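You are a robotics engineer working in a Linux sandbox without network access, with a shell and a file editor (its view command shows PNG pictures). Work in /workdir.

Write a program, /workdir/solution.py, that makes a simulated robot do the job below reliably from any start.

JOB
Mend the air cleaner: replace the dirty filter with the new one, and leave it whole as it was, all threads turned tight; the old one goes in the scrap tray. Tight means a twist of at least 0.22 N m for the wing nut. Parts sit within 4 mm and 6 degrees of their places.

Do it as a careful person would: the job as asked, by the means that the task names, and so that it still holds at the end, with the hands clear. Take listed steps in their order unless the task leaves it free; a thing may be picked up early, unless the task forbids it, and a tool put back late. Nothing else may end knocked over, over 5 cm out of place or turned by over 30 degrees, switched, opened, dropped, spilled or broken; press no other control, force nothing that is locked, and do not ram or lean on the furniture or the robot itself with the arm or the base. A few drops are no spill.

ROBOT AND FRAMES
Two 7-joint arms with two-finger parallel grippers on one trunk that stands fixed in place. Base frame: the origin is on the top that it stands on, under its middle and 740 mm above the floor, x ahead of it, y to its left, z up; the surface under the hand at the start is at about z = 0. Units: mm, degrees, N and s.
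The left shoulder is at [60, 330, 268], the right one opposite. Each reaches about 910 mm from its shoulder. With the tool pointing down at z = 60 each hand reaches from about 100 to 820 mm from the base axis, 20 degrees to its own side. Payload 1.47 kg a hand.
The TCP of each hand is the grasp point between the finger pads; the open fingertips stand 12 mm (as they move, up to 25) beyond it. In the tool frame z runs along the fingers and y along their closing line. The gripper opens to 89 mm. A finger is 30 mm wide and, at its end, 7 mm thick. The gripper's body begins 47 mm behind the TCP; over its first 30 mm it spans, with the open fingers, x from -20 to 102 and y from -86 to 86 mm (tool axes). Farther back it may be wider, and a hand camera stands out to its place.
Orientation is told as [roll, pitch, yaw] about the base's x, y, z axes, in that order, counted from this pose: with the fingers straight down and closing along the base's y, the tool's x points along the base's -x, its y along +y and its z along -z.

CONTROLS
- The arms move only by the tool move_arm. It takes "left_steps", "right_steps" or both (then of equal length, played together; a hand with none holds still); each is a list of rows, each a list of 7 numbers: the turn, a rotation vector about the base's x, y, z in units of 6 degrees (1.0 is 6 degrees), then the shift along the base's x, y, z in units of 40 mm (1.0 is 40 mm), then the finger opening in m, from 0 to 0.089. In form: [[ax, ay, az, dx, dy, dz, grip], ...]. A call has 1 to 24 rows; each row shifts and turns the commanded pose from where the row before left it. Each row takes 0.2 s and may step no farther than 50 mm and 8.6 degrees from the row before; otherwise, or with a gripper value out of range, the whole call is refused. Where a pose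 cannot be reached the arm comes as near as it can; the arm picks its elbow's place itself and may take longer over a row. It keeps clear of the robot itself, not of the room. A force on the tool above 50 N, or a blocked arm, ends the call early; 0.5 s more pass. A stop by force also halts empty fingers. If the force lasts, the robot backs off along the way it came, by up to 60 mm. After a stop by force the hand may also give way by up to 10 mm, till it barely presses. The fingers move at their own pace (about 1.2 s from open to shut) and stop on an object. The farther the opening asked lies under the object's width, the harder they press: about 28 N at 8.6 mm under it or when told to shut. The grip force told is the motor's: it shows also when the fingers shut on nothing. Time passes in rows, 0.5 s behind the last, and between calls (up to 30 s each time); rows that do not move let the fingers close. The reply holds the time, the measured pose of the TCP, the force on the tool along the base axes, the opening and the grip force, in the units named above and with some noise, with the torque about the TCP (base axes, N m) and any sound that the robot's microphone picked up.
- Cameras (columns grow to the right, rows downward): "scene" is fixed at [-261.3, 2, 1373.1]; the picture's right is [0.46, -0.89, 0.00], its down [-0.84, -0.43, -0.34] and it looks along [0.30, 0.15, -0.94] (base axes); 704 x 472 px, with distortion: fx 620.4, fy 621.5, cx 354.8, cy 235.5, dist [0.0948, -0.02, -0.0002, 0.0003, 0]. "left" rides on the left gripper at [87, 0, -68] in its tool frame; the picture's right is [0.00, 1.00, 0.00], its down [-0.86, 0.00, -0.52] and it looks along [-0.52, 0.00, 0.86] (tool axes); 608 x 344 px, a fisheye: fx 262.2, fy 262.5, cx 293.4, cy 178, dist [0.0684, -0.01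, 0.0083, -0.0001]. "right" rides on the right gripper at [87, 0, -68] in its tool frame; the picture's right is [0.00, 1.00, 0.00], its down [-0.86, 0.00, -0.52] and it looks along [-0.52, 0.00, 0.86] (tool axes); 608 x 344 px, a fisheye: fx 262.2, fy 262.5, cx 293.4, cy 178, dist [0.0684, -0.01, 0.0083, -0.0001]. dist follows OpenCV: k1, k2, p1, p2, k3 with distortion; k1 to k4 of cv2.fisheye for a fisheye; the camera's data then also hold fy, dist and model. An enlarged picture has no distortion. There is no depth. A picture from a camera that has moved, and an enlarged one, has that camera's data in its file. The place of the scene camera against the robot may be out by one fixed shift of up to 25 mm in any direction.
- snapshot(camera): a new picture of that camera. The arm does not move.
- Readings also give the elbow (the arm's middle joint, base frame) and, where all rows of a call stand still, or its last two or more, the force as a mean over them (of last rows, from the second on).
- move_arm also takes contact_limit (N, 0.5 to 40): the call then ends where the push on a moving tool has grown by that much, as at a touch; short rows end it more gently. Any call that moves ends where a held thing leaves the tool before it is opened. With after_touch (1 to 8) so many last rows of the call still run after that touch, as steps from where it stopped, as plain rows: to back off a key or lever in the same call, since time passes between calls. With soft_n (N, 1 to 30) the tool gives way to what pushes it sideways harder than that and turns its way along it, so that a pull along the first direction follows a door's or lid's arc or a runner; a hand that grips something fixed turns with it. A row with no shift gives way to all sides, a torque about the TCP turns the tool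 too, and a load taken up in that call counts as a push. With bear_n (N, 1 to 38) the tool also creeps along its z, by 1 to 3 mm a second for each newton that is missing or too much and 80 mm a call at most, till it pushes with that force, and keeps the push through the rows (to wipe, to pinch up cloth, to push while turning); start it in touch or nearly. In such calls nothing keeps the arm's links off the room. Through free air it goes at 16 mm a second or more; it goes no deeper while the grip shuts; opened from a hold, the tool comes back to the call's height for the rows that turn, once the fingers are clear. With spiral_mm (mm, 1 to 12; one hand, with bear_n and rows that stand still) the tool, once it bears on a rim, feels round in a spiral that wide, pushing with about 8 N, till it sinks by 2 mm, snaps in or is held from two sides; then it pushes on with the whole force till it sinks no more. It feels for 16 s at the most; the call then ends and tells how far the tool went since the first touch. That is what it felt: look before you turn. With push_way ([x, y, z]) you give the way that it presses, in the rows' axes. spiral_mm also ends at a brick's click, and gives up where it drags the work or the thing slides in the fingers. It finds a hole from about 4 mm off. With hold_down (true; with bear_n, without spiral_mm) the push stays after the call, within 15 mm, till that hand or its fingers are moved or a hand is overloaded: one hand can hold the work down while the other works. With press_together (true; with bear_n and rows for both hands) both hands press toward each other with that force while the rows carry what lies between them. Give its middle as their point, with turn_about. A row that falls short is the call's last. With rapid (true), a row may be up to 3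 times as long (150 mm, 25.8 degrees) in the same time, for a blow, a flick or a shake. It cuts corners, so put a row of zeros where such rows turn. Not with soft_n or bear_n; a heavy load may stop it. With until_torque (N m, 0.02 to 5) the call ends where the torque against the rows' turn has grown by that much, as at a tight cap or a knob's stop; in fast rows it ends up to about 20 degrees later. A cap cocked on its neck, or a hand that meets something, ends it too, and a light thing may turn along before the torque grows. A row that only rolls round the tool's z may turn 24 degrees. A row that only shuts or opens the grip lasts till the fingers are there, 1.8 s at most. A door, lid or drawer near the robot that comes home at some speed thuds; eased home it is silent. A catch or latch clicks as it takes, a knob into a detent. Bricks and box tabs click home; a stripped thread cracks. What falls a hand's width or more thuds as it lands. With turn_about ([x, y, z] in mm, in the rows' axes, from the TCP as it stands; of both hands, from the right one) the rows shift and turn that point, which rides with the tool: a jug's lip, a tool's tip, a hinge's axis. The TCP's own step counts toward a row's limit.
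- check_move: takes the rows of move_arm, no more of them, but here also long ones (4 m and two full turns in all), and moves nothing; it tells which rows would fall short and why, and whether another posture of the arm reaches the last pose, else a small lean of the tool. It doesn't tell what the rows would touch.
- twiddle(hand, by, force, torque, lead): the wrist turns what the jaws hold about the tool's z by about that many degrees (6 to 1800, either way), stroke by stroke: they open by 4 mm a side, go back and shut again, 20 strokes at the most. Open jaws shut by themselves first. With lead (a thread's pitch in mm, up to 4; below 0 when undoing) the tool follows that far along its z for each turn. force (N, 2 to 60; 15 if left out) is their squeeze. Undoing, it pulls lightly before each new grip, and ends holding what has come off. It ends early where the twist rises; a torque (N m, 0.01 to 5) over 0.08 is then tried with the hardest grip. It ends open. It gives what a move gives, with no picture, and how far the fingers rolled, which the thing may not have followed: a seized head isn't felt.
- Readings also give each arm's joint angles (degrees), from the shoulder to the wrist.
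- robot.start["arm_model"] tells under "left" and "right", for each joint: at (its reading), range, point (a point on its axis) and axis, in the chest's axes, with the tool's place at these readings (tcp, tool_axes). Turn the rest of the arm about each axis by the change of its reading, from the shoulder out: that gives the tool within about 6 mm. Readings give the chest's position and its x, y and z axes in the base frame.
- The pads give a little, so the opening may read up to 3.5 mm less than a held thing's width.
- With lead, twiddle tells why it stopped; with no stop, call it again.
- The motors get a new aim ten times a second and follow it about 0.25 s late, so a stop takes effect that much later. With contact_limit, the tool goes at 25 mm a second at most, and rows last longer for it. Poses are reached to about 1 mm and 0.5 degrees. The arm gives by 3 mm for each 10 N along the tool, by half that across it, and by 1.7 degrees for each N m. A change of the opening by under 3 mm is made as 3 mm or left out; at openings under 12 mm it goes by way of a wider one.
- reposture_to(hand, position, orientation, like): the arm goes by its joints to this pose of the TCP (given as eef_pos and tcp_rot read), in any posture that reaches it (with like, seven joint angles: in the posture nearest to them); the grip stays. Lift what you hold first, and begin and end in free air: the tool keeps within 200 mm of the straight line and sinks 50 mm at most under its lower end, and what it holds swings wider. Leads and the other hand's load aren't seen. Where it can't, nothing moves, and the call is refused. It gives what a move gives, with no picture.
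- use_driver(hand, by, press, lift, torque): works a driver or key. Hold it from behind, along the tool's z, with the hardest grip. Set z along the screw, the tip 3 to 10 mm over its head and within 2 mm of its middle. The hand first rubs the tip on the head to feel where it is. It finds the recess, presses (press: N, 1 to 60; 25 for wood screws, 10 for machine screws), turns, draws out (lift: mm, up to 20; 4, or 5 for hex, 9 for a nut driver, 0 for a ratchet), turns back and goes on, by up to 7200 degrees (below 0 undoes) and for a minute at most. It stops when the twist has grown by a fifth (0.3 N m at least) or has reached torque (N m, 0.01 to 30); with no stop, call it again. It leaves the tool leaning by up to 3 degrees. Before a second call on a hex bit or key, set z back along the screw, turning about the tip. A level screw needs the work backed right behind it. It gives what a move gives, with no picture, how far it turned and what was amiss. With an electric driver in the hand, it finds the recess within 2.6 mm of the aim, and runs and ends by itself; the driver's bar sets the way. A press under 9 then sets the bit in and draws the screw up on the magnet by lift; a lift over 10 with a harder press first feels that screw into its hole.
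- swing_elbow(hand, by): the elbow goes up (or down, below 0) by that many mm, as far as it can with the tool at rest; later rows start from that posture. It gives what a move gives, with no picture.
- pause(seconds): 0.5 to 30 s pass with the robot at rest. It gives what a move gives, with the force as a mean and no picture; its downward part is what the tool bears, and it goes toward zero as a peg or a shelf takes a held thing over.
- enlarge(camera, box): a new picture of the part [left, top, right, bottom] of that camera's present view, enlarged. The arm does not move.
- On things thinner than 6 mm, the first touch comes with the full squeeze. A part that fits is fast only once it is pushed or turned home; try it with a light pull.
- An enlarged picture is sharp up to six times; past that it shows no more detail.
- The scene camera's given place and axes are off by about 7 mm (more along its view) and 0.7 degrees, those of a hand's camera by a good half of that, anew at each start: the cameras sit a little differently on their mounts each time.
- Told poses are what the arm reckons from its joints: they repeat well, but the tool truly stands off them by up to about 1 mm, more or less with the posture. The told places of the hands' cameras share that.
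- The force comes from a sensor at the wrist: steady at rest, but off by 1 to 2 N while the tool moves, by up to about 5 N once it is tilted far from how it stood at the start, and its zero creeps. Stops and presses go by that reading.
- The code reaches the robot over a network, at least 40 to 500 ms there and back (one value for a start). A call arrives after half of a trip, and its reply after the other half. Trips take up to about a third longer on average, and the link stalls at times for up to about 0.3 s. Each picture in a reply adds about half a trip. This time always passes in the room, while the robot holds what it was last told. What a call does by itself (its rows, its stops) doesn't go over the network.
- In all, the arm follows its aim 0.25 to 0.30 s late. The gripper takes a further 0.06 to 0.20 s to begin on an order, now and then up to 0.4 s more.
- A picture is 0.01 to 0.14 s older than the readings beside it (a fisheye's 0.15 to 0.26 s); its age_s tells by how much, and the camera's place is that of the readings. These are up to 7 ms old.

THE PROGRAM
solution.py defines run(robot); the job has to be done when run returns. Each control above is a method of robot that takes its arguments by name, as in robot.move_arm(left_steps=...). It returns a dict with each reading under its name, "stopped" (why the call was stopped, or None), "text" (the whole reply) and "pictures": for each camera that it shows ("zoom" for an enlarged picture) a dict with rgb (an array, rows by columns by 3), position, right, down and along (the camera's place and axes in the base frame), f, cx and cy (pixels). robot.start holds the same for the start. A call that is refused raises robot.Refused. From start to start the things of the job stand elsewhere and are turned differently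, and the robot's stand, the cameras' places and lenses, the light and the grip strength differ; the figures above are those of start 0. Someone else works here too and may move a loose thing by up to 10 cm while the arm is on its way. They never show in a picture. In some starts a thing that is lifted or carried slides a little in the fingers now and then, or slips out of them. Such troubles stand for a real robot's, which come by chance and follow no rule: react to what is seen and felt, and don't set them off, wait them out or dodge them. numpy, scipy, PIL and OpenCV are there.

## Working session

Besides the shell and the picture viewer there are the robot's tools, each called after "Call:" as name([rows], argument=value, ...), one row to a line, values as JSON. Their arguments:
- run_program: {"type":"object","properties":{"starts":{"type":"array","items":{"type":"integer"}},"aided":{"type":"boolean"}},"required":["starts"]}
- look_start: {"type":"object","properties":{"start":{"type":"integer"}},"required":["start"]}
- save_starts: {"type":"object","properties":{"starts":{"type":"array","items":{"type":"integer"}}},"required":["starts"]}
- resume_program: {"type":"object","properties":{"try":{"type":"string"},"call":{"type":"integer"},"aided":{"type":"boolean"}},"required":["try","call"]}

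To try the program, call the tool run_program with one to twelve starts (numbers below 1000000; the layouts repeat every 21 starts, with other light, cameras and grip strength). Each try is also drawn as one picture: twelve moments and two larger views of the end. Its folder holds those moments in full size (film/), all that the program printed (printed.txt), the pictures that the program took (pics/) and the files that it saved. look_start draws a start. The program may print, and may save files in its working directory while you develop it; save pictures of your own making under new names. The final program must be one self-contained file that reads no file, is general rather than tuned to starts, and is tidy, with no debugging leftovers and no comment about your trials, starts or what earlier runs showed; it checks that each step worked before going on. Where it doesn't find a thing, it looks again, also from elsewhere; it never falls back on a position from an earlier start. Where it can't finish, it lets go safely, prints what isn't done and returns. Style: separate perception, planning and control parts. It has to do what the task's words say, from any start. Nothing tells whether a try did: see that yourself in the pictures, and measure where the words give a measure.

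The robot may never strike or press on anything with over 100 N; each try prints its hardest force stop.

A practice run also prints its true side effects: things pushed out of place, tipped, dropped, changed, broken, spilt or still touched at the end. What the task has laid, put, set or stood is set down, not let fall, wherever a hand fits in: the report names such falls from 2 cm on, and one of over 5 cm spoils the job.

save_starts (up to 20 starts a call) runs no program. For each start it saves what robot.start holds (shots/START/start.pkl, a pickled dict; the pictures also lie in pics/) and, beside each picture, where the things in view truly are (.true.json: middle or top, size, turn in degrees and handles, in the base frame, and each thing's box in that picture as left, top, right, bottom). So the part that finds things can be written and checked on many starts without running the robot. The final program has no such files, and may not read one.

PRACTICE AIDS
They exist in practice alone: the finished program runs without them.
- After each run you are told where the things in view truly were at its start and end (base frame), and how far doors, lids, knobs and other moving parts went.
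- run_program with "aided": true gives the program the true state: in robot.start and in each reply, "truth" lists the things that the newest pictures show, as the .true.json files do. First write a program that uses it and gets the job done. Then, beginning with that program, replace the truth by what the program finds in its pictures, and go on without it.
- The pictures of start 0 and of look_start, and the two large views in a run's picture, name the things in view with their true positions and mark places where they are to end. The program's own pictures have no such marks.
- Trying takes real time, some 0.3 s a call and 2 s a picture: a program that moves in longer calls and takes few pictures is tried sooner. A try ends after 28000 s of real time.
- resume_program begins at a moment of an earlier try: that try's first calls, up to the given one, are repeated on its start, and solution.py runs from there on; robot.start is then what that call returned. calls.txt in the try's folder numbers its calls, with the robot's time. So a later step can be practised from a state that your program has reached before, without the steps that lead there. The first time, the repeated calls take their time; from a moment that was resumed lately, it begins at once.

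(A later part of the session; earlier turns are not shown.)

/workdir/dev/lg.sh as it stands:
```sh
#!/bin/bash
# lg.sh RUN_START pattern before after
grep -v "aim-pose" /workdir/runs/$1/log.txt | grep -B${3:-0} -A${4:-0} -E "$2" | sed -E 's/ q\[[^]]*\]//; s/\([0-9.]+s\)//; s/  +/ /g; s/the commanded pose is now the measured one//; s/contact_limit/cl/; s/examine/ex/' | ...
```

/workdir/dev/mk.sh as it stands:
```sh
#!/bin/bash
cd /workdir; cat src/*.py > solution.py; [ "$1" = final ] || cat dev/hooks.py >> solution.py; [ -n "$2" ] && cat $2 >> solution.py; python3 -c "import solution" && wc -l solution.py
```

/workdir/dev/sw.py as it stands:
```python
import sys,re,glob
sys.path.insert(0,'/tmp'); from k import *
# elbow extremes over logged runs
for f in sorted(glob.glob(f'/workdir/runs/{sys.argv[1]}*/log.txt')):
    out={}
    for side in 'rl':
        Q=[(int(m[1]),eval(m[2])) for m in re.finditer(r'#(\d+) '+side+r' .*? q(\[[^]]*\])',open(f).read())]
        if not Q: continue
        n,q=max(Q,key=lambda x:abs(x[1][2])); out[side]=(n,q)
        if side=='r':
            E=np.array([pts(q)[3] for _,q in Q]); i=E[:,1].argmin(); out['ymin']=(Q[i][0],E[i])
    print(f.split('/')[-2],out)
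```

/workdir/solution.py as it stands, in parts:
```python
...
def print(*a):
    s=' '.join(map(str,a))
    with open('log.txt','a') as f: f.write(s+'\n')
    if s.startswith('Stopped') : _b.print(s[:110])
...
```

```bash
cd /workdir; dev/js.sh 046; python3 dev/sw.py 046; cat src/c_vision.py
```

```text
046_start112: 16 steps; the wing nut takes 0.51 N m;
046_start113: 16 steps; the wing nut takes 0.79 N m;
046_start114: 16 steps; the wing nut takes 0.46 N m;
046_start115: 16 steps; the fingers did not shut on the lid as they should;the wing nut takes 0.60 N m;
046_start116: 16 steps; the wing nut takes 0.51 N m;
046_start117: 16 steps; the wing nut takes 0.51 N m;
046_start118: 16 steps; the wing nut takes 0.46 N m;
046_start119: 16 steps; the wing nut takes 0.45 N m;
046_start120: 16 steps; the wing nut takes 0.50 N m;
046_start121: 16 steps; the wing nut takes 0.49 N m;
046_start122: 16 steps; the wing nut takes 0.61 N m;
046_start123: 16 steps; the wing nut takes 0.52 N m;
046_start112 {'r': (39, [41, 9, 42, 99, -6, 74, 85]), 'ymin': (657, array([  16., -508.,  503.])), 'l': (360, [-34, -27, 33, 165, 22, 41, 76])}
046_start113 {'r': (39, [45, 7, 37, 100, -4, 74, 84]), 'ymin': (639, array([  32., -497.,  513.])), 'l': (354, [-19, -34, 29, 159, 19, 53, 81])}
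046_start114 {'r': (35, [39, 7, 42, 101, -5, 74, 84]), 'ymin': (296, array([ -12., -499.,  503.])), 'l': (317, [-36, -31, 26, 160, 17, 50, 76])}
046_start115 {'r': (37, [34, 8, 48, 101, -6, 74, 84]), 'ymin': (641, array([  67., -518.,  499.])), 'l': (352, [-20, -30, 22, 163, 15, 46, 82])}
046_start116 {'r': (40, [32, 8, 50, 101, -6, 74, 85]), 'ymin': (301, array([   5., -490.,  513.])), 'l': (1, [-47, -32, 24, 115, 13, 95, 154])}
046_start117 {'r': (40, [40, 9, 42, 99, -6, 75, 84]), 'ymin': (639, array([   2., -509.,  499.])), 'l': (363, [-9, -46, 23, 166, 19, 58, 77])}
046_start118 {'r': (41, [41, 8, 40, 100, -5, 74, 84]), 'ymin': (634, array([  57., -513.,  503.])), 'l': (362, [-26, -36, 26, 166, 20, 49, 82])}
046_start119 {'r': (39, [43, 7, 38, 100, -5, 74, 84]), 'ymin': (658, array([  12., -511.,  499.])), 'l': (12, [-98, -44, -20, 122, -14, 100, 110])}
046_start120 {'r': (36, [42, 8, 40, 100, -6, 74, 84]), 'ymin': (294, array([  19., -504.,  506.])), 'l': (350, [-22, -31, 30, 160, 20, 50, 79])}
046_start121 {'r': (45, [44, 13, 36, 109, -9, 60, -4]), 'ymin': (637, array([  67., -518.,  499.])), 'l': (14, [-109, -16, -26, 103, -7, 91, 96])}
046_start122 {'r': (40, [32, 8, 50, 100, -6, 75, 84]), 'ymin': (295, array([ -16., -492.,  506.])), 'l': (1, [-103, -58, 40, 113, 37, 113, 117])}
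046_start123 {'r': (39, [40, 7, 41, 101, -4, 74, 83]), 'ymin': (640, array([  19., -509.,  502.])), 'l': (360, [-33, -28, 28, 166, 20, 40, 83])}
# ======================================================================================
# Perception: pictures and model fitting
# ======================================================================================

def fingertip_reach(gap):
    """How far the fingertips stand beyond the TCP at an opening."""
    return float(np.interp(gap, [0, 20, 40, 60, 89], [24.3, 25.2, 24.1, 21.1, 12.0]))


class Lens:
    """The mapping from a camera's own frame to a picture's pixels."""

    def __init__(self, picture):
        self.focal = np.array([picture["f"], picture.get("fy", picture["f"])])
        self.centre = np.array([picture["cx"], picture["cy"]])
        self.fisheye = picture["dist"] if picture.get("model") == "fisheye" else None
        self.size = np.array(np.shape(picture["rgb"])[1::-1])

    def project(self, local):
        if self.fisheye is None:
            return self.centre + self.focal * local[..., :2] / np.maximum(local[..., 2:], 1e-3)
        off_axis = np.maximum(np.hypot(local[..., 0], local[..., 1]), 1e-9)
        angle = np.minimum(np.arctan2(off_axis, local[..., 2]), 1.5)
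        bent = angle * np.polyval([*self.fisheye[::-1], 1.0], angle ** 2)
        return self.centre + self.focal * local[..., :2] * (bent / off_axis)[..., None]

    def shows(self, pixels):
        inside = np.all((pixels > 3) & (pixels < self.size - 4), axis=-1)
        if self.fisheye is not None:
            inside &= np.linalg.norm((pixels - self.centre) / self.focal, axis=-1) < 1.1
        return inside


def told_pose(picture):
    axes = np.column_stack([picture["right"], picture["down"], picture["along"]])
    return Pose(picture["position"], Rotation.from_matrix(axes).as_matrix())


class Camera:
    """A hand camera with what is learned about it: its error on the mount, the table's colour."""

    def __init__(self, picture, tool):
        self.lens, self.mount = Lens(picture), tool.inverse() @ told_pose(picture)
        self.correction = Pose(np.zeros(3))
        self.calibrated = False
        self.table_colour = np.array([0.2, 0.35])

    @property
    def height_errors(self):
        """By how much things may seem too high or too low."""
        return (0,) if self.calibrated else range(-30, 31, 6)

    def box_around(self, point, half, tool):
        """The part of the picture that shows half mm round a point, or None if that is most of it."""
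        local = (tool @ self.mount @ self.correction).local(point)
        radius = max(self.lens.focal[0] * np.arctan(half / np.linalg.norm(local)), 45)
        if radius > 150:
            return None
        middle = np.clip(self.lens.project(local), radius, self.lens.size - 1 - radius)
        return [int(edge) for edge in (*middle - radius, *middle + radius)]

    def learn_table_colour(self, views):
        """Take the middle one of the wooden tones in the views."""
        chroma = np.vstack([view.chroma[::3, ::3].reshape(-1, 2) for view in views])
        wooden = np.all((chroma > [0.0, 0.2]) & (chroma < [0.45, 0.65]), axis=1)
        if wooden.mean() > 0.03:
            self.table_colour = np.median(chroma[wooden], axis=0)

    def calibrate(self, shape, guess, views):
        """Find the error on the mount from views of a level thing at a known height.

        Gives the thing's pose, or None and no change if the views do not agree on one.
        """
        before, step = self.correction, np.zeros(6)
        sightings = [examine(shape, guess, view, 45) for view in views]
        for _ in range(3):
            seen = [view.pose.local(sighting.pose.p) for view, sighting in zip(views, sightings)]

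            def misses(unknowns):
                correction, place = Pose(np.zeros(3)).nudged(unknowns[:6]), [*unknowns[6:], guess.p[2]]
                gaps = [(view.told @ correction).apply(point) - place for view, point in zip(views, seen)]
                return np.r_[np.ravel(gaps), 0.2 * unknowns[:6] / [5, 5, 10, 0.5, 0.5, 0.5]]
            solution = least_squares(misses, np.r_[step, guess.p[:2]])
            step, guess = solution.x[:6], upright([*solution.x[6:], guess.p[2]])
            self.correction = Pose(np.zeros(3)).nudged(step)
            sightings = [fit(shape, guess, view, LEVEL) for view in views]
        self.calibrated = all(sighting.quality > SURE and np.linalg.norm(sighting.pose.p - guess.p) < 1.5
                              for sighting in sightings)
        if not self.calibrated:
            self.correction = before
        return guess if self.calibrated else None


class View:
    """A picture, with the camera and the hand as they stood when it was taken."""

    DIRECTIONS = 8
    SIGHT_STEPS = np.r_[0.8:12:0.8, 12:60:2, 60:200:5]

    def __init__(self, picture, camera, tool, gap):
        self.camera, self.tool, self.gap = camera, tool, gap
        self.lens, self.told = Lens(picture), told_pose(picture)
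        rgb = cv2.GaussianBlur(np.asarray(picture["rgb"], np.float32), (0, 0), 1.0)
        self.image = 150 * ((rgb + 4) / np.percentile(rgb + 4, 70)) ** 0.7
        self.chroma = -np.diff(np.log(rgb + 4), axis=2)
        self._edge_distance = None

    @property
    def pose(self):
        return self.told @ self.camera.correction

    def project(self, points):
        return self.lens.project(self.pose.local(points))

    def pixels_per_mm(self, point):
        return self.lens.focal[0] / np.linalg.norm(point - self.pose.p)

    def index(self, pixels):
        cells = np.clip(pixels + 0.5, 0, self.lens.size - 1).astype(int)
        return cells[..., 1], cells[..., 0]

    def has_colour(self, points, bounds):
        pixels = self.project(points)
        chroma = self.chroma[self.index(pixels)] - self.camera.table_colour
        low, high = np.transpose(bounds)
        return np.all((chroma > low) & (chroma < high), axis=-1) & self.lens.shows(pixels)

    def in_fingers(self, points):
        x, y, z = np.moveaxis(self.tool.local(points), -1, 0)
        behind_pad = np.abs(y) - self.gap / 2
        return ((np.abs(x) < 16) & (z < fingertip_reach(self.gap) + 0.5)
                & (behind_pad > -0.3) & (behind_pad < 10 + 0.4 * np.maximum(25 - z, 0)))

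    def visible_edges(self, shape, pose, fingers=True):
        """The edge points of a placed shape that the camera can see, and their directions."""
        points = pose.apply(shape.points)
        sight = self.pose.p - points
        sight /= np.linalg.norm(sight, axis=1, keepdims=True)
        rays = points[:, None] + sight[:, None] * self.SIGHT_STEPS[:, None]
        hidden = shape.solid(pose.local(rays)) if shape.solid else np.zeros(rays.shape[:2], bool)
        if fingers:
            hidden |= self.in_fingers(rays)
        seen = ~hidden.any(axis=1)
        return shape.points[seen], shape.tangents[seen]

    def outline(self, points, tangents):
        """Pixels of edge points and the unit normals of the edges there."""
        pixels = self.project(points)
        normals = (self.project(points + 0.1 * tangents) - pixels)[..., ::-1] * [1, -1]
        return pixels, normals / np.maximum(np.linalg.norm(normals, axis=-1, keepdims=True), 1e-9)

    def edges_near(self, pixels, normals, sigma):
        """For each pixel, the way along its normal to the nearby edges and how sure that is."""
        span = np.arange(-int(2.5 * sigma + 3), int(2.5 * sigma + 4), dtype=float)
        profiles = 0
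        for aside in (-1.5, 0, 1.5):
            start = pixels + aside * normals[:, ::-1] * [1, -1]
            across = (start[:, None] + span[:, None] * normals[:, None]).astype(np.float32)
            profiles = profiles + cv2.remap(self.image, across, None, cv2.INTER_LINEAR,
                                            borderMode=cv2.BORDER_REPLICATE) / 3
        slope = np.linalg.norm(profiles[:, 2:] - profiles[:, :-2], axis=-1) / 2
        before, here, after = slope[:, :-2], slope[:, 1:-1], slope[:, 2:]
        peak = (here > before) & (here >= after)
        offsets = span[2:-2] + peak * 0.5 * (before - after) / np.minimum(before - 2 * here + after, -1e-6)
        votes = peak * here ** 2 / (here ** 2 + 9.0) * np.exp(-0.5 * (offsets / sigma) ** 2)
        total = votes.sum(axis=1) * self.lens.shows(pixels)
        return (votes * offsets).sum(axis=1) / (votes.sum(axis=1) + 1e-9), total

    def edge_distance(self, pixels, normals):
        """Pixels from each point to the nearest edge that runs about the same way."""
        if self._edge_distance is None:
            across, down = (cv2.Sobel(self.image, -1, *order) for order in ((1, 0), (0, 1)))
            strongest = np.argmax(across ** 2 + down ** 2, axis=2)[..., None]
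            across, down = (np.take_along_axis(g, strongest, 2)[..., 0] for g in (across, down))
            edges = cv2.Canny(across.astype(np.int16), down.astype(np.int16), 16, 32, L2gradient=True) > 0
            way = np.degrees(np.arctan2(down, across))
            self._edge_distance = np.stack([
                cv2.distanceTransform(np.uint8(~(edges & (np.abs(wrap(way - angle, 180)) < 22))), cv2.DIST_L2, 3)
                for angle in np.arange(0, 180, 180 / self.DIRECTIONS)])
        direction = np.round(np.arctan2(normals[..., 1], normals[..., 0]) / np.pi * self.DIRECTIONS)
        return self._edge_distance[(direction.astype(int) % self.DIRECTIONS, *self.index(pixels))]


class Sighting:
    """A fitted pose; quality is the share of the shape's visible edges that the picture bears out."""

    def __init__(self, pose, quality):
        self.pose, self.quality = pose, quality


# How far a fit may move a pose: shift along x, y, z and turn about x, y, z.
RESTING = np.array([30, 30, 0.02, 0.02, 0.02, 30])
LEVEL = np.array([30, 30, 30, 0.02, 0.02, 30])
FREE = np.array([30, 30, 30, 15, 15, 15])
ON_SOMETHING = np.array([30, 30, 1, 3, 3, 15])

# Qualities from which a sighting is worth a closer look, is believed, and needs no bettering.
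LIKELY, SURE, GOOD = 0.3, 0.45, 0.6


def borne_out(hits, normals):
    """The share of edge points that are hits; edges of all directions must add to it, so no stripes pass."""
    def breadth(weights):
        x, y = normals[..., 0], normals[..., 1]
        return (weights * x * x).sum(-1) * (weights * y * y).sum(-1) - (weights * x * y).sum(-1) ** 2
    return np.sqrt(np.maximum(breadth(hits), 0) / np.maximum(breadth(1), 1e-9))


def fit(shape, pose, view, freedom, reach=4.0):
    """Pull a shape onto the picture's edges, from a pose that is right to about reach pixels."""
    step, quality = np.zeros(6), 0.0
    for round_, sigma in enumerate(np.r_[np.geomspace(max(reach, 1.5), 1.3, 9), 1.3, 1.3]):
        now = pose.nudged(step)
        if round_ % 4 == 0:
            points, tangents = view.visible_edges(shape, now)
            if len(points) < 20:
                break
        pixels, normals = view.outline(now.apply(points), tangents @ now.r.T)
        offsets, votes = view.edges_near(pixels, normals, sigma)
        quality = borne_out(np.minimum(votes, 1), normals) / max(view.lens.shows(pixels).mean(), 0.7)
        slopes = np.column_stack([
            ((view.project(pose.nudged(step + 0.01 * unit).apply(points)) - pixels) * normals).sum(axis=1) / 0.01
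            for unit in np.eye(6)])
        weighted = slopes.T * (votes / (votes + 0.25)) / (2 * sigma) ** 2
        step += np.linalg.solve(weighted @ slopes + np.diag(freedom ** -2.0),
                                weighted @ offsets - step / freedom ** 2)
    found = pose.nudged(step)
    return Sighting(found, quality * colour_share(shape, view, found.apply))


def colour_share(shape, view, place):
    """A factor up to 1 for how well the colour fits; place puts the patch points in the room."""
    if shape.colour is None:
        return 1.0
    return np.clip(view.has_colour(place(shape.patch), shape.colour).mean(axis=-1) / 0.5, 0.1, 1)


def search(shape, view, placings, step, freedom, keep=5):
    """Try each (pose, shifts step mm apart), fit the likeliest; gives sightings, best first."""
    guesses = []
    for pose, shifts in placings:
        shifts = shifts[view.lens.shows(view.project(shape.middle(pose) + shifts))]
        if not len(shifts):
            continue
        centre = Pose(pose.p + shifts.mean(axis=0), pose.r)
        points, tangents = view.visible_edges(shape, centre, fingers=False)
        pick = np.linspace(0, len(points) - 1, 70).astype(int)
        pixels, normals = view.outline(pose.apply(points[pick]) + shifts[:, None], tangents[pick] @ pose.r.T)
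        slack = max(step * view.pixels_per_mm(centre.p), 2.5)
        hits = np.clip(1 - view.edge_distance(pixels, normals) / slack, 0, 1)
        scores = borne_out(np.where(view.lens.shows(pixels), hits, 0.1), normals)
        scores *= colour_share(shape, view, lambda patch: pose.apply(patch) + shifts[:, None])
        for _ in range(3):
            best = int(np.argmax(scores))
            guesses.append((scores[best], Pose(pose.p + shifts[best], pose.r), slack))
            scores[np.linalg.norm(shifts - shifts[best], axis=1) < 2.5 * step] = -1
    guesses.sort(key=lambda guess: -guess[0])
    return best_first(fit(shape, pose, view, freedom, slack) for _, pose, slack in guesses[:keep])


def best_first(sightings):
    return sorted(sightings, key=lambda sighting: -sighting.quality)


def polish(shape, sighting, view):
    """Shake a poor fit loose from the wrong edges."""
    random, scale = np.random.default_rng(0), np.r_[[0.05 * shape.radius + 0.5] * 3, 5, 5, 5]
    for _ in range(25):
        if sighting.quality > GOOD:
            break
        shaken = fit(shape, sighting.pose.nudged(random.normal(size=6) * scale), view, FREE, 9)
        sighting = best_first([sighting, shaken])[0]
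    return sighting


def turned(shape, pose, step):
    """The pose turned about its own axis in steps, through all that the shape can show."""
    return [pose @ upright(np.zeros(3), yaw) for yaw in np.arange(0, shape.period or step, step)]


def level_if_it_fits(shape, sighting, view):
    """Fit tilt and height too, and keep the tilt only where the picture insists on it."""
    free = polish(shape, fit(shape, sighting.pose, view, FREE, 5), view)
    starts = (shape.middle(free.pose) - UP * shape.height / 2, sighting.pose.p)
    level = best_first(fit(shape, upright(start, free.pose.yaw), view, LEVEL) for start in starts)[0]
    insists = free.pose.tilt > (4 if shape.small else 1.5) and free.quality > level.quality + 0.05
    return free if insists else level


def slid_onto(pose, view, point, normal, most=3.0):
    """The pose moved along the line of sight, where a picture is least sure, onto a plane close by."""
    sight = (pose.p - view.pose.p) / np.linalg.norm(pose.p - view.pose.p)
    way = normal @ (point - pose.p) / (normal @ sight)
    return Pose(pose.p + way * sight, pose.r) if abs(way) < most else pose


def examine(shape, guess, view, half=14):
    """The best sighting of a thing that lies within half mm of a guess."""
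    step = max(shape.radius / 30, 1.5)
    placings = [(pose.raised(height), grid(half, step))
                for pose in turned(shape, guess, 10) for height in view.camera.height_errors]
    sightings = search(shape, view, placings, step, LEVEL if guess.tilt < 4 else FREE)
    return level_if_it_fits(shape, sightings[0], view) if sightings else Sighting(guess, 0.0)


def examine_held(shape, guess, view):
    """The best sighting of a thing in the fingers, where it may have slid or swung between the pads."""
    across, closing, along = view.tool.r.T
    pads = view.tool.apply(15 * UP)
    swings = [Pose(pads + turn(angle * closing) @ (guess.p - pads), turn(angle * closing) @ guess.r)
              for angle in (0, -10, 10, -20, 20)]
    sightings = search(shape, view, [(pose, grid(12, 1.5, across, along)) for pose in swings], 1.5, FREE)
    best = level_if_it_fits(shape, best_first([fit(shape, guess, view, FREE, 6), *sightings])[0], view)
    if shape.small:
        best.pose = slid_onto(best.pose, view, guess.p, across)
    return best


def sweep(shape, view, spot, layout):
    """Sightings, best first, of a thing that may lie any way round on what stands near a spot."""
    step, margins = (3, [-8]) if shape.small else (5, [2, 8])
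    places, placings = grid(125, step) + spot * [1, 1, 0], []
    for attitude, relief in itertools.product(shape.attitudes, map(layout.relief, margins)):
        pose = Pose(-attitude @ UP * shape.height / 2, attitude)
        feet = pose.apply(shape.skin[::len(shape.skin) // 150 + 1])
        heights = (relief(feet + places[:, None]) - feet[:, 2]).max(axis=1)
        stays = heights < (relief(places) + 0.5 * shape.radius + 9 if shape.small else 1.5 * STUD_TOP)
        placings.append((pose, (places + heights[:, None] * UP)[stays]))
    distinct = []
    for sighting in search(shape, view, placings, step, ON_SOMETHING, keep=40):
        if (len(distinct) < 3 and all(apart(sighting.pose.p, other.pose.p) > 25 for other in distinct)
                and layout.may_lie(shape, sighting.pose)):
            distinct.append(sighting)
    if not shape.small:
        distinct = [level_if_it_fits(shape, sighting, view) for sighting in distinct]
    return best_first(distinct)


def survey_for(shape, views, z, step, yaws=(0,)):
    """Sightings of a thing that stands at height z anywhere before the robot, rated by all the views."""
    placings = [(upright([0, 0, z], yaw), grid((290, 520), step) + [320, 170, 0]) for yaw in yaws]
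    freedom = RESTING if views[0].camera.calibrated else LEVEL
    sightings = [sighting for view in views for sighting in search(shape, view, placings, step, freedom)[:2]]
    for sighting in sightings:
        qualities = [fit(shape, sighting.pose, view, freedom, 6).quality for view in views
                     if view.lens.shows(view.project(sighting.pose.apply(shape.points))).mean() > 0.6]
        sighting.quality = sum(qualities) / (len(qualities) + 0.4)
    return best_first(sighting for sighting in sightings if sighting.quality > LIKELY)
```

View /workdir/runs/046_start119/film.png

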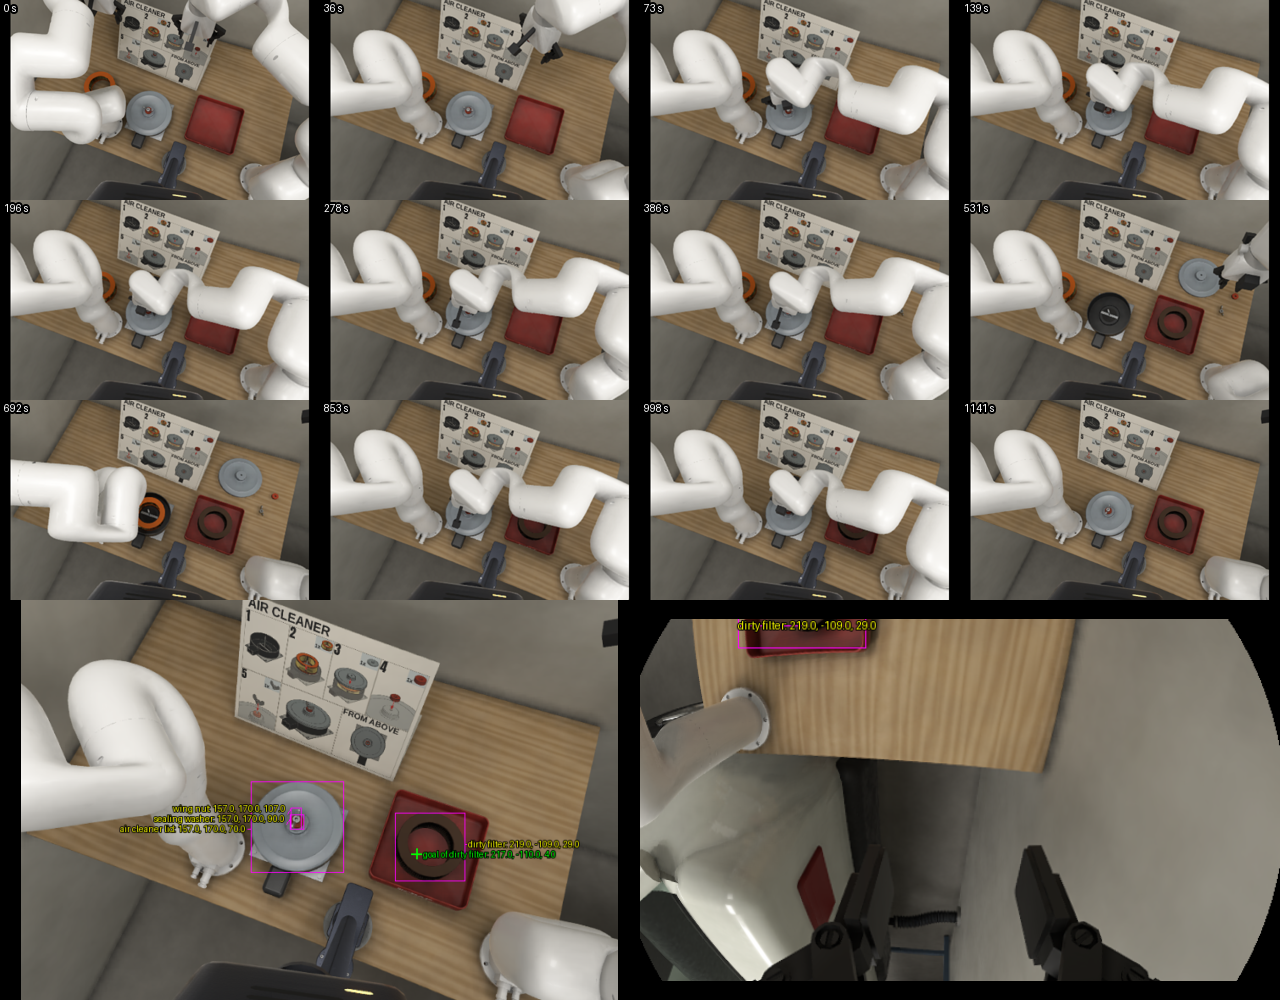

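```bash
cd /workdir; dev/lg.sh 046_start115 "did not shut on the lid" 12 22 190
```

```text
Done: see that the new filter is seated.
 #399 r 6 p[248.3, 18.8, 136.6] r[0.3, 0.1, -34.3] F[-0.9, 0.1, 0.1] T-0.03 g34.8 E[55, -306, 565] 
 #400 r 7 p[342.2, -86.4, 136.8] r[0.1, 0.1, -56.7] F[-0.7, -0.3, 0.2] T-0.02 g34.8 E[48, -322, 565] 
 #401 r 7 p[432.0, -194.7, 137.8] r[0.1, 0.1, -79.0] F[-0.8, -0.1, 0.2] T-0.01 g34.8 E[76, -321, 565] 
 #402 r 3 p[471.1, -249.9, 137.2] r[0.1, 0.0, -88.5] F[-0.7, -0.4, 0.3] T-0.02 g34.8 E[100, -322, 563] 
 #403 r 1 p[471.2, -249.8, 137.3] r[0.1, 0.0, -88.5] F[-0.8, -0.2, 0.1] T-0.02 g62.1 E[99, -322, 563] 
 @405 ex lid: [ 470.5 -249.7 -0. ] tilt 0.0 yaw -70 q 0.80 
 #406 r 5 p[470.6, -249.2, 63.1] r[-0.3, -0.1, -90.2] F[-0.7, 0.2, 0.4] T-0.02 g62.1 E[147, -313, 552] 
 #407 r 9 {'cl': 4} p[471.1, -249.0, 42.3] r[-0.3, -0.1, -90.1] F[-0.4, 0.1, -0.1] T-0.02 g62.1 E[163, -310, 547] 
 #408 r 1 p[471.1, -249.0, 42.5] r[-0.2, -0.1, -90.1] F[-0.4, 0.1, -0.1] T-0.02 g0.0 E[163, -310, 547] 
 #409 r 1 p[471.1, -249.0, 42.4] r[-0.2, -0.1, -90.1] F[-0.3, 0.1, -0.1] T-0.01 g61.5 E[163, -310, 547] 
 #410 r 3 p[470.5, -249.5, 78.3] r[-0.2, -0.1, -90.2] F[-0.3, -0.4, 0.3] T-0.02 g61.5 E[136, -315, 555] 
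 the fingers did not shut on the lid as they should; trying again
 #411 r 3 p[470.6, -249.4, 78.0] r[-0.2, -0.1, -90.1] F[-0.4, -0.5, 0.4] T-0.02 g61.5 E[137, -315, 555] 
 #412 r 2 p[470.7, -249.1, 97.8] r[-0.2, -0.1, -90.1] F[-1.0, 0.0, -0.2] T-0.03 g61.5 E[124, -318, 559] 
 #413 r 1 p[470.4, -248.6, 138.1] r[-0.2, -0.1, -90.1] F[-1.0, 0.1, 0.4] T-0.02 g61.5 E[100, -322, 563] 
 @415 ex lid: [ 496.3 -247. 18.1] tilt 21.5 yaw -53 q 0.18 
 #416 r 4 p[470.6, -249.8, 229.5] r[0.3, 0.0, -93.9] F[-0.6, 0.0, 0.0] T-0.02 g61.5 E[61, -329, 566] 
 @418 sweep lid: [ 521.8 -292.3 -1.4] tilt 0.0 yaw -1 q 0.72 / [ 521.8 -292.3 -1.4] tilt 0.0 yaw -75 q 0.72 
 #419 r 4 p[521.9, -292.5, 136.0] r[0.1, 0.0, -101.1] F[0.3, -0.4, 0.0] T-0.02 g61.5 E[141, -322, 554] 
 @421 ex lid: [ 522.6 -292.2 0.1] tilt 0.0 yaw -3 q 0.79 
 #422 r 5 p[522.8, -292.2, 62.5] r[-0.1, 0.0, -102.7] F[-0.7, -0.2, -0.2] T-0.02 g61.5 E[182, -318, 539] 
 #423 r 9 {'cl': 4} p[523.6, -292.1, 41.5] r[0.0, 0.0, -102.7] F[-0.4, 0.1, -0.1] T-0.01 g61.5 E[196, -316, 533] 
 #424 r 1 p[523.7, -292.1, 41.6] r[0.0, 0.0, -102.7] F[-0.5, -0.2, 1.1] T0.03 g47.6 E[196, -316, 533] 
 #425 r 3 {'cl': 12} p[523.0, -292.3, 50.7] r[0.0, 0.0, -102.7] F[-0.8, 0.1, -2.7] T-0.03 g47.6 E[190, -317, 536] 
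 #426 r 9 p[399.2, -277.1, 106.6] r[0.2, -0.1, -98.9] F[-0.4, -0.3, -2.8] T-0.02 g47.6 E[47, -332, 565] 
 #427 r 7 p[340.2, -200.2, 126.1] r[-0.1, -0.1, -83.3] F[-0.9, -0.4, -2.9] T-0.02 g47.6 E[-4, -345, 558] 
 #428 r 11 p[296.2, -24.9, 124.5] r[0.0, 0.3, -56.8] F[-0.8, -0.4, -2.5] T-0.02 g47.6 E[60, -309, 565] 
 #429 r 13 p[156.6, 170.4, 175.8] r[0.0, 0.2, -30.1] F[-0.7, -0.1, -2.7] T-0.02 g47.6 E[110, -232, 545] 
 @431 ex_held lid: [155.4 169.8 134.5] tilt 0.0 yaw 75 q 0.76 
 #432 r 2 p[158.3, 168.5, 159.6] r[0.1, 0.2, -30.1] F[-0.3, -0.3, -2.9] T-0.02 g47.6 E[113, -229, 543] 
 #433 r 1 p[158.6, 169.0, 156.4] r[0.1, 0.2, -30.2] F[-0.5, -0.2, -2.9] T-0.02 g47.6 E[115, -228, 542] 
 #434 r 1 p[157.9, 169.6, 153.2] r[0.1, 0.2, -30.1] F[-0.4, 0.0, -2.8] T-0.02 g47.6 E[116, -226, 541] 
 #435 r 1 p[157.2, 169.1, 149.9] r[0.1, 0.2, -30.1] F[-0.5, -0.3, -2.9] T-0.03 g47.6 E[116, -225, 541] 
 #436 r 24 {'cl': 3.0} p[157.3, 169.3, 114.0] r[0.1, 0.2, -30.1] F[-0.2, 0.1, -2.6] T-0.02 g47.6 E[127, -212, 533] 
```

```bash
cd /workdir; dev/mk.sh final; cp solution.py /tmp/solution_v6.py; awk 'length>120' solution.py; grep -n -i -E "truth|open\(|pickle|json|debug|hook|trial|start [0-9]|TODO|imwrite" solution.py; grep -n "print(" solution.py; python3 -m pyflakes solution.py 2>&1 | head; python3 - <<'E'
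import ast,re,collections
s=open('/workdir/solution.py').read(); t=ast.parse(s)
names=[n.name for n in ast.walk(t) if isinstance(n,(ast.FunctionDef,ast.ClassDef))]+[n.id for n in ast.walk(t) if isinstance(n,ast.Name) and isinstance(n.ctx,ast.Store) and n.id.isupper()]
print([n for n in set(names) if len(re.findall(r'\b'+n+r'\b',s))<2])
E
sed -n 100,116p solution.py
```

```text
1667 solution.py
1426:                print(f"  {trouble}; trying again")
1612:        print(f"  the wing nut takes {torque:.2f} N m")
1665:            print(f"Stopped: {reason}. Not done: " + "; ".join(step[0] for step in steps[number:]) + ".")
1667:        print(f"Done: {name}.")
python3.13: No module named pyflakes
['run', '__matmul__']

def upright(place, yaw=0.0):
    return Pose(place, turn(yaw * UP))


def tool_down(place, yaw):
    return Pose(place, turn(yaw * UP) @ FINGERS_DOWN)


# ======================================================================================
# Perception: what the things look like
# ======================================================================================

class Shape:
    """A thing in its own frame, with the origin under its middle.

    lines are its sharp edges, skin is a cloud of points over its surface, and solid tells
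```

Call:
run_program(starts=[124,125,126,127,128,129,130,131,132,133,134,135])

```text
start 124: the program ran to its end; ended at 1088 s after 639 calls; force stops 0; side effects: none; picture: runs/047_start124/film.png
truly, at the start (base frame, mm): new filter middle [208.0, 470.0, 25.0], turned -137.0 degrees; air cleaner lid middle [157.0, 170.0, 71.0], turned -90.0 degrees; sealing washer middle [157.0, 170.0, 91.0], turned -90.0 degrees; wing nut middle [157.0, 170.0, 107.0], turned -90.0 degrees; cleaner scrap top [217.0, -110.0, 4.0], turned -90.0 degrees; air cleaner leaflet middle [510.0, 67.0, 133.0], turned -96.0 degrees; scrap tray middle [217.0, -110.0, 20.0], turned -90.0 degrees
truly, at the end (base frame, mm): new filter middle [158.0, 171.0, 40.0], turned 111.0 degrees; air cleaner lid middle [157.0, 171.0, 70.0], turned -93.0 degrees; sealing washer middle [157.0, 171.0, 90.0], turned 4.0 degrees; wing nut middle [157.0, 170.0, 107.0], turned 1.0 degrees; dirty filter middle [218.0, -110.0, 29.0], turned 164.0 degrees; cleaner scrap top [217.0, -110.0, 4.0], turned -90.0 degrees
Done: draw the left hand back.
Done: find the things.
Done: take off the wing nut.
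Done: take off the washer.
Done: take off the lid.
Done: put the dirty filter in the scrap tray.
Done: make room for the left hand.
Done: find the new filter.
Done: put the new filter in.
Done: take the left hand away.
Done: see that the new filter is seated.
Done: put the lid back.
Done: put the washer back.
  the wing nut takes 0.49 N m
Done: screw the wing nut tight.
Done: see that the air cleaner is whole.
Done: take the right hand away.

start 125: the program ran to its end; ended at 1012 s after 658 calls; force stops 0; side effects: none; picture: runs/047_start125/film.png
truly, at the start (base frame, mm): new filter middle [270.0, 377.0, 25.0], turned -49.0 degrees; air cleaner lid middle [157.0, 170.0, 71.0], turned -90.0 degrees; sealing washer middle [157.0, 170.0, 91.0], turned -90.0 degrees; wing nut middle [157.0, 170.0, 107.0], turned -90.0 degrees; cleaner scrap top [217.0, -110.0, 4.0], turned -90.0 degrees; air cleaner leaflet middle [526.0, 161.0, 133.0], turned -92.0 degrees; scrap tray middle [217.0, -110.0, 20.0], turned -90.0 degrees
truly, at the end (base frame, mm): new filter middle [158.0, 170.0, 40.0], turned -118.0 degrees; air cleaner lid middle [157.0, 170.0, 70.0], turned -87.0 degrees; sealing washer middle [157.0, 170.0, 90.0], turned -97.0 degrees; wing nut middle [157.0, 170.0, 107.0], turned -1.0 degrees; dirty filter middle [218.0, -109.0, 29.0], turned -63.0 degrees; cleaner scrap top [217.0, -110.0, 4.0], turned -90.0 degrees
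Done: draw the left hand back.
Done: find the things.
Done: take off the wing nut.
Done: take off the washer.
Done: take off the lid.
Done: put the dirty filter in the scrap tray.
Done: make room for the left hand.
Done: find the new filter.
Done: put the new filter in.
Done: take the left hand away.
Done: see that the new filter is seated.
Done: put the lid back.
Done: put the washer back.
  the wing nut takes 0.46 N m
Done: screw the wing nut tight.
Done: see that the air cleaner is whole.
Done: take the right hand away.

start 126: the program ran to its end; ended at 1035 s after 670 calls; force stops 0; side effects: none; picture: runs/047_start126/film.png
truly, at the start (base frame, mm): new filter middle [114.0, 497.0, 25.0], turned -4.0 degrees; air cleaner lid middle [157.0, 170.0, 71.0], turned -90.0 degrees; sealing washer middle [157.0, 170.0, 91.0], turned -90.0 degrees; wing nut middle [157.0, 170.0, 107.0], turned -90.0 degrees; cleaner scrap top [217.0, -110.0, 4.0], turned -90.0 degrees; air cleaner leaflet middle [510.0, 110.0, 133.0], turned -88.0 degrees; scrap tray middle [217.0, -110.0, 20.0], turned -90.0 degrees
truly, at the end (base frame, mm): new filter middle [158.0, 170.0, 40.0], turned -133.0 degrees; air cleaner lid middle [157.0, 170.0, 70.0], turned -81.0 degrees; sealing washer middle [157.0, 170.0, 90.0], turned -94.0 degrees; wing nut middle [157.0, 170.0, 107.0], turned 1.0 degrees; dirty filter middle [218.0, -109.0, 29.0], turned -17.0 degrees; cleaner scrap top [217.0, -110.0, 4.0], turned -90.0 degrees
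Done: draw the left hand back.
Done: find the things.
Done: take off the wing nut.
Done: take off the washer.
Done: take off the lid.
Done: put the dirty filter in the scrap tray.
Done: make room for the left hand.
Done: find the new filter.
Done: put the new filter in.
Done: take the left hand away.
Done: see that the new filter is seated.
  the fingers did not shut on the lid as they should; trying again
Done: put the lid back.
Done: put the washer back.
  the wing nut takes 0.52 N m
Done: screw the wing nut tight.
Done: see that the air cleaner is whole.
Done: take the right hand away.

start 127: the program ran to its end; ended at 1037 s after 646 calls; force stops 0; side effects: none; picture: runs/047_start127/film.png
truly, at the start (base frame, mm): new filter middle [212.0, 502.0, 25.0], turned -59.0 degrees; air cleaner lid middle [157.0, 170.0, 71.0], turned -90.0 degrees; sealing washer middle [157.0, 170.0, 91.0], turned -90.0 degrees; wing nut middle [157.0, 170.0, 107.0], turned -90.0 degrees; cleaner scrap top [217.0, -110.0, 4.0], turned -90.0 degrees; air cleaner leaflet middle [462.0, 106.0, 133.0], turned -94.0 degrees; scrap tray middle [217.0, -110.0, 20.0], turned -90.0 degrees
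truly, at the end (base frame, mm): new filter middle [157.0, 169.0, 40.0], turned -174.0 degrees; air cleaner lid middle [157.0, 170.0, 70.0], turned -91.0 degrees; sealing washer middle [157.0, 171.0, 90.0], turned -84.0 degrees; wing nut middle [157.0, 170.0, 107.0], turned -175.0 degrees; dirty filter middle [220.0, -109.0, 29.0], turned 40.0 degrees; cleaner scrap top [217.0, -110.0, 4.0], turned -90.0 degrees
Done: draw the left hand back.
Done: find the things.
Done: take off the wing nut.
Done: take off the washer.
Done: take off the lid.
Done: put the dirty filter in the scrap tray.
Done: make room for the left hand.
Done: find the new filter.
Done: put the new filter in.
Done: take the left hand away.
Done: see that the new filter is seated.
Done: put the lid back.
Done: put the washer back.
  the wing nut takes 0.53 N m
Done: screw the wing nut tight.
Done: see that the air cleaner is whole.
Done: take the right hand away.

start 128: the program ran to its end; ended at 1010 s after 625 calls; force stops 0; side effects: none; picture: runs/047_start128/film.png
truly, at the start (base frame, mm): new filter middle [293.0, 446.0, 25.0], turned 75.0 degrees; air cleaner lid middle [157.0, 170.0, 71.0], turned -90.0 degrees; sealing washer middle [157.0, 170.0, 91.0], turned -90.0 degrees; wing nut middle [157.0, 170.0, 107.0], turned -90.0 degrees; cleaner scrap top [217.0, -110.0, 4.0], turned -90.0 degrees; air cleaner leaflet middle [510.0, 285.0, 133.0], turned -91.0 degrees; scrap tray middle [217.0, -110.0, 20.0], turned -90.0 degrees
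truly, at the end (base frame, mm): new filter middle [156.0, 171.0, 40.0], turned -27.0 degrees; air cleaner lid middle [157.0, 171.0, 70.0], turned -96.0 degrees; sealing washer middle [157.0, 170.0, 90.0], turned -108.0 degrees; wing nut middle [157.0, 170.0, 107.0], turned 3.0 degrees; dirty filter middle [217.0, -109.0, 29.0], turned -30.0 degrees; cleaner scrap top [217.0, -110.0, 4.0], turned -90.0 degrees
Done: draw the left hand back.
Done: find the things.
Done: take off the wing nut.
Done: take off the washer.
Done: take off the lid.
Done: put the dirty filter in the scrap tray.
Done: make room for the left hand.
Done: find the new filter.
Done: put the new filter in.
Done: take the left hand away.
Done: see that the new filter is seated.
Done: put the lid back.
Done: put the washer back.
  the wing nut takes 0.49 N m
Done: screw the wing nut tight.
Done: see that the air cleaner is whole.
Done: take the right hand away.

start 129: the program ran to its end; ended at 1197 s after 755 calls; force stops 0; side effects: none; picture: runs/047_start129/film.png
truly, at the start (base frame, mm): new filter middle [237.0, 457.0, 25.0], turned 104.0 degrees; air cleaner lid middle [157.0, 170.0, 71.0], turned -90.0 degrees; sealing washer middle [157.0, 170.0, 91.0], turned -90.0 degrees; wing nut middle [157.0, 170.0, 107.0], turned -90.0 degrees; cleaner scrap top [217.0, -110.0, 4.0], turned -90.0 degrees; air cleaner leaflet middle [464.0, 213.0, 133.0], turned -95.0 degrees; scrap tray middle [217.0, -110.0, 20.0], turned -90.0 degrees
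truly, at the end (base frame, mm): new filter middle [158.0, 169.0, 40.0], turned -2.0 degrees; air cleaner lid middle [158.0, 169.0, 70.0], turned -92.0 degrees; sealing washer middle [157.0, 169.0, 90.0], turned -100.0 degrees; wing nut middle [157.0, 170.0, 107.0], turned -7.0 degrees; dirty filter middle [216.0, -110.0, 29.0], turned 137.0 degrees; cleaner scrap top [217.0, -110.0, 4.0], turned -90.0 degrees
Done: draw the left hand back.
Done: find the things.
  the wing nut left the fingers; trying again
  there is no room to grip the wing nut; trying again
Done: take off the wing nut.
Done: take off the washer.
Done: take off the lid.
Done: put the dirty filter in the scrap tray.
Done: make room for the left hand.
Done: find the new filter.
Done: put the new filter in.
Done: take the left hand away.
Done: see that the new filter is seated.
Done: put the lid back.
Done: put the washer back.
  the wing nut takes 0.45 N m
Done: screw the wing nut tight.
Done: see that the air cleaner is whole.
Done: take the right hand away.

start 130: the program ran to its end; ended at 1176 s after 642 calls; force stops 0; side effects: none; picture: runs/047_start130/film.png
truly, at the start (base frame, mm): new filter middle [255.0, 440.0, 25.0], turned -24.0 degrees; air cleaner lid middle [157.0, 170.0, 71.0], turned -90.0 degrees; sealing washer middle [157.0, 170.0, 91.0], turned -90.0 degrees; wing nut middle [157.0, 170.0, 107.0], turned -90.0 degrees; cleaner scrap top [217.0, -110.0, 4.0], turned -90.0 degrees; air cleaner leaflet middle [461.0, 58.0, 133.0], turned -94.0 degrees; scrap tray middle [217.0, -110.0, 20.0], turned -90.0 degrees
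truly, at the end (base frame, mm): new filter middle [157.0, 170.0, 40.0], turned -140.0 degrees; air cleaner lid middle [157.0, 170.0, 70.0], turned -94.0 degrees; sealing washer middle [157.0, 170.0, 90.0], turned -128.0 degrees; wing nut middle [157.0, 170.0, 107.0], turned 11.0 degrees; dirty filter middle [218.0, -109.0, 29.0], turned 178.0 degrees; cleaner scrap top [217.0, -110.0, 4.0], turned -90.0 degrees
Done: draw the left hand back.
Done: find the things.
Done: take off the wing nut.
Done: take off the washer.
Done: take off the lid.
Done: put the dirty filter in the scrap tray.
Done: make room for the left hand.
Done: find the new filter.
  the fingers did not shut on the new filter as they should; trying again
Done: put the new filter in.
Done: take the left hand away.
Done: see that the new filter is seated.
Done: put the lid back.
Done: put the washer back.
  the wing nut takes 0.46 N m
Done: screw the wing nut tight.
Done: see that the air cleaner is whole.
Done: take the right hand away.

start 131: the program ran to its end; ended at 1339 s after 675 calls; force stops 0; side effects: none; picture: runs/047_start131/film.png
truly, at the start (base frame, mm): new filter middle [247.0, 454.0, 25.0], turned 68.0 degrees; air cleaner lid middle [157.0, 170.0, 71.0], turned -90.0 degrees; sealing washer middle [157.0, 170.0, 91.0], turned -90.0 degrees; wing nut middle [157.0, 170.0, 107.0], turned -90.0 degrees; cleaner scrap top [217.0, -110.0, 4.0], turned -90.0 degrees; air cleaner leaflet middle [462.0, 49.0, 133.0], turned -83.0 degrees; scrap tray middle [217.0, -110.0, 20.0], turned -90.0 degrees
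truly, at the end (base frame, mm): new filter middle [157.0, 169.0, 40.0], turned -27.0 degrees; air cleaner lid middle [158.0, 170.0, 70.0], turned -79.0 degrees; sealing washer middle [157.0, 169.0, 90.0], turned -65.0 degrees; wing nut middle [157.0, 170.0, 107.0], turned -179.0 degrees; dirty filter middle [218.0, -109.0, 29.0], turned 62.0 degrees; cleaner scrap top [217.0, -110.0, 4.0], turned -90.0 degrees
Done: draw the left hand back.
Done: find the things.
Done: take off the wing nut.
Done: take off the washer.
Done: take off the lid.
Done: put the dirty filter in the scrap tray.
Done: make room for the left hand.
Done: find the new filter.
Done: put the new filter in.
Done: take the left hand away.
Done: see that the new filter is seated.
  the lid left the fingers; trying again
  the lid left the fingers; trying again
Done: put the lid back.
Done: put the washer back.
  the wing nut takes 0.49 N m
Done: screw the wing nut tight.
Done: see that the air cleaner is whole.
Done: take the right hand away.

start 132: the program ran to its end; ended at 1053 s after 648 calls; force stops 0; side effects: none; picture: runs/047_start132/film.png
truly, at the start (base frame, mm): new filter middle [363.0, 445.0, 25.0], turned 121.0 degrees; air cleaner lid middle [157.0, 170.0, 71.0], turned -90.0 degrees; sealing washer middle [157.0, 170.0, 91.0], turned -90.0 degrees; wing nut middle [157.0, 170.0, 107.0], turned -90.0 degrees; cleaner scrap top [217.0, -110.0, 4.0], turned -90.0 degrees; air cleaner leaflet middle [519.0, 96.0, 133.0], turned -91.0 degrees; scrap tray middle [217.0, -110.0, 20.0], turned -90.0 degrees
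truly, at the end (base frame, mm): new filter middle [158.0, 170.0, 40.0], turned 30.0 degrees; air cleaner lid middle [158.0, 170.0, 70.0], turned -85.0 degrees; sealing washer middle [158.0, 170.0, 90.0], turned -89.0 degrees; wing nut middle [157.0, 170.0, 107.0], turned 15.0 degrees; dirty filter middle [219.0, -110.0, 29.0], turned -58.0 degrees; cleaner scrap top [217.0, -110.0, 4.0], turned -90.0 degrees
Done: draw the left hand back.
Done: find the things.
Done: take off the wing nut.
Done: take off the washer.
Done: take off the lid.
Done: put the dirty filter in the scrap tray.
Done: make room for the left hand.
Done: find the new filter.
Done: put the new filter in.
Done: take the left hand away.
Done: see that the new filter is seated.
Done: put the lid back.
Done: put the washer back.
  the wing nut takes 0.47 N m
Done: screw the wing nut tight.
Done: see that the air cleaner is whole.
Done: take the right hand away.

start 133: the program ran to its end; ended at 937 s after 637 calls; force stops 0; side effects: none; picture: runs/047_start133/film.png
truly, at the start (base frame, mm): new filter middle [172.0, 553.0, 25.0], turned -50.0 degrees; air cleaner lid middle [157.0, 170.0, 71.0], turned -90.0 degrees; sealing washer middle [157.0, 170.0, 91.0], turned -90.0 degrees; wing nut middle [157.0, 170.0, 107.0], turned -90.0 degrees; cleaner scrap top [217.0, -110.0, 4.0], turned -90.0 degrees; air cleaner leaflet middle [505.0, 228.0, 133.0], turned -88.0 degrees; scrap tray middle [217.0, -110.0, 20.0], turned -90.0 degrees
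truly, at the end (base frame, mm): new filter middle [158.0, 169.0, 40.0], turned -173.0 degrees; air cleaner lid middle [158.0, 171.0, 70.0], turned -89.0 degrees; sealing washer middle [157.0, 170.0, 90.0], turned -4.0 degrees; wing nut middle [157.0, 170.0, 107.0], turned -17.0 degrees; dirty filter middle [218.0, -109.0, 29.0], turned 76.0 degrees; cleaner scrap top [217.0, -110.0, 4.0], turned -90.0 degrees
Done: draw the left hand back.
Done: find the things.
Done: take off the wing nut.
Done: take off the washer.
Done: take off the lid.
Done: put the dirty filter in the scrap tray.
Done: make room for the left hand.
Done: find the new filter.
Done: put the new filter in.
Done: take the left hand away.
Done: see that the new filter is seated.
Done: put the lid back.
Done: put the washer back.
  the wing nut takes 0.78 N m
Done: screw the wing nut tight.
Done: see that the air cleaner is whole.
Done: take the right hand away.

start 134: the program ran to its end; ended at 953 s after 641 calls; force stops 0; side effects: none; picture: runs/047_start134/film.png
truly, at the start (base frame, mm): new filter middle [253.0, 545.0, 25.0], turned -73.0 degrees; air cleaner lid middle [157.0, 170.0, 71.0], turned -90.0 degrees; sealing washer middle [157.0, 170.0, 91.0], turned -90.0 degrees; wing nut middle [157.0, 170.0, 107.0], turned -90.0 degrees; cleaner scrap top [217.0, -110.0, 4.0], turned -90.0 degrees; air cleaner leaflet middle [493.0, 260.0, 133.0], turned -89.0 degrees; scrap tray middle [217.0, -110.0, 20.0], turned -90.0 degrees
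truly, at the end (base frame, mm): new filter middle [156.0, 171.0, 40.0], turned 165.0 degrees; air cleaner lid middle [158.0, 170.0, 70.0], turned -95.0 degrees; sealing washer middle [157.0, 170.0, 90.0], turned -89.0 degrees; wing nut middle [157.0, 170.0, 107.0], turned -14.0 degrees; dirty filter middle [217.0, -109.0, 29.0], turned -35.0 degrees; cleaner scrap top [217.0, -110.0, 4.0], turned -90.0 degrees
Done: draw the left hand back.
Done: find the things.
Done: take off the wing nut.
Done: take off the washer.
Done: take off the lid.
Done: put the dirty filter in the scrap tray.
Done: make room for the left hand.
Done: find the new filter.
Done: put the new filter in.
Done: take the left hand away.
Done: see that the new filter is seated.
Done: put the lid back.
Done: put the washer back.
  the wing nut takes 0.50 N m
Done: screw the wing nut tight.
Done: see that the air cleaner is whole.
Done: take the right hand away.

start 135: the program ran to its end; ended at 1124 s after 670 calls; force stops 0; side effects: none; picture: runs/047_start135/film.png
truly, at the start (base frame, mm): new filter middle [286.0, 376.0, 25.0], turned -78.0 degrees; air cleaner lid middle [157.0, 170.0, 71.0], turned -90.0 degrees; sealing washer middle [157.0, 170.0, 91.0], turned -90.0 degrees; wing nut middle [157.0, 170.0, 107.0], turned -90.0 degrees; cleaner scrap top [217.0, -110.0, 4.0], turned -90.0 degrees; air cleaner leaflet middle [509.0, 134.0, 133.0], turned -96.0 degrees; scrap tray middle [217.0, -110.0, 20.0], turned -90.0 degrees
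truly, at the end (base frame, mm): new filter middle [156.0, 169.0, 40.0], turned -162.0 degrees; air cleaner lid middle [158.0, 171.0, 70.0], turned -88.0 degrees; sealing washer middle [157.0, 171.0, 90.0], turned 19.0 degrees; wing nut middle [157.0, 170.0, 107.0], turned 177.0 degrees; dirty filter middle [218.0, -109.0, 29.0], turned 135.0 degrees; cleaner scrap top [217.0, -110.0, 4.0], turned -90.0 degrees
Done: draw the left hand back.
Done: find the things.
Done: take off the wing nut.
Done: take off the washer.
Done: take off the lid.
Done: put the dirty filter in the scrap tray.
Done: make room for the left hand.
Done: find the new filter.
  the fingers did not shut on the new filter as they should; trying again
Done: put the new filter in.
Done: take the left hand away.
Done: see that the new filter is seated.
Done: put the lid back.
Done: put the washer back.
  the wing nut takes 0.59 N m
Done: screw the wing nut tight.
Done: see that the air cleaner is whole.
Done: take the right hand away.
```

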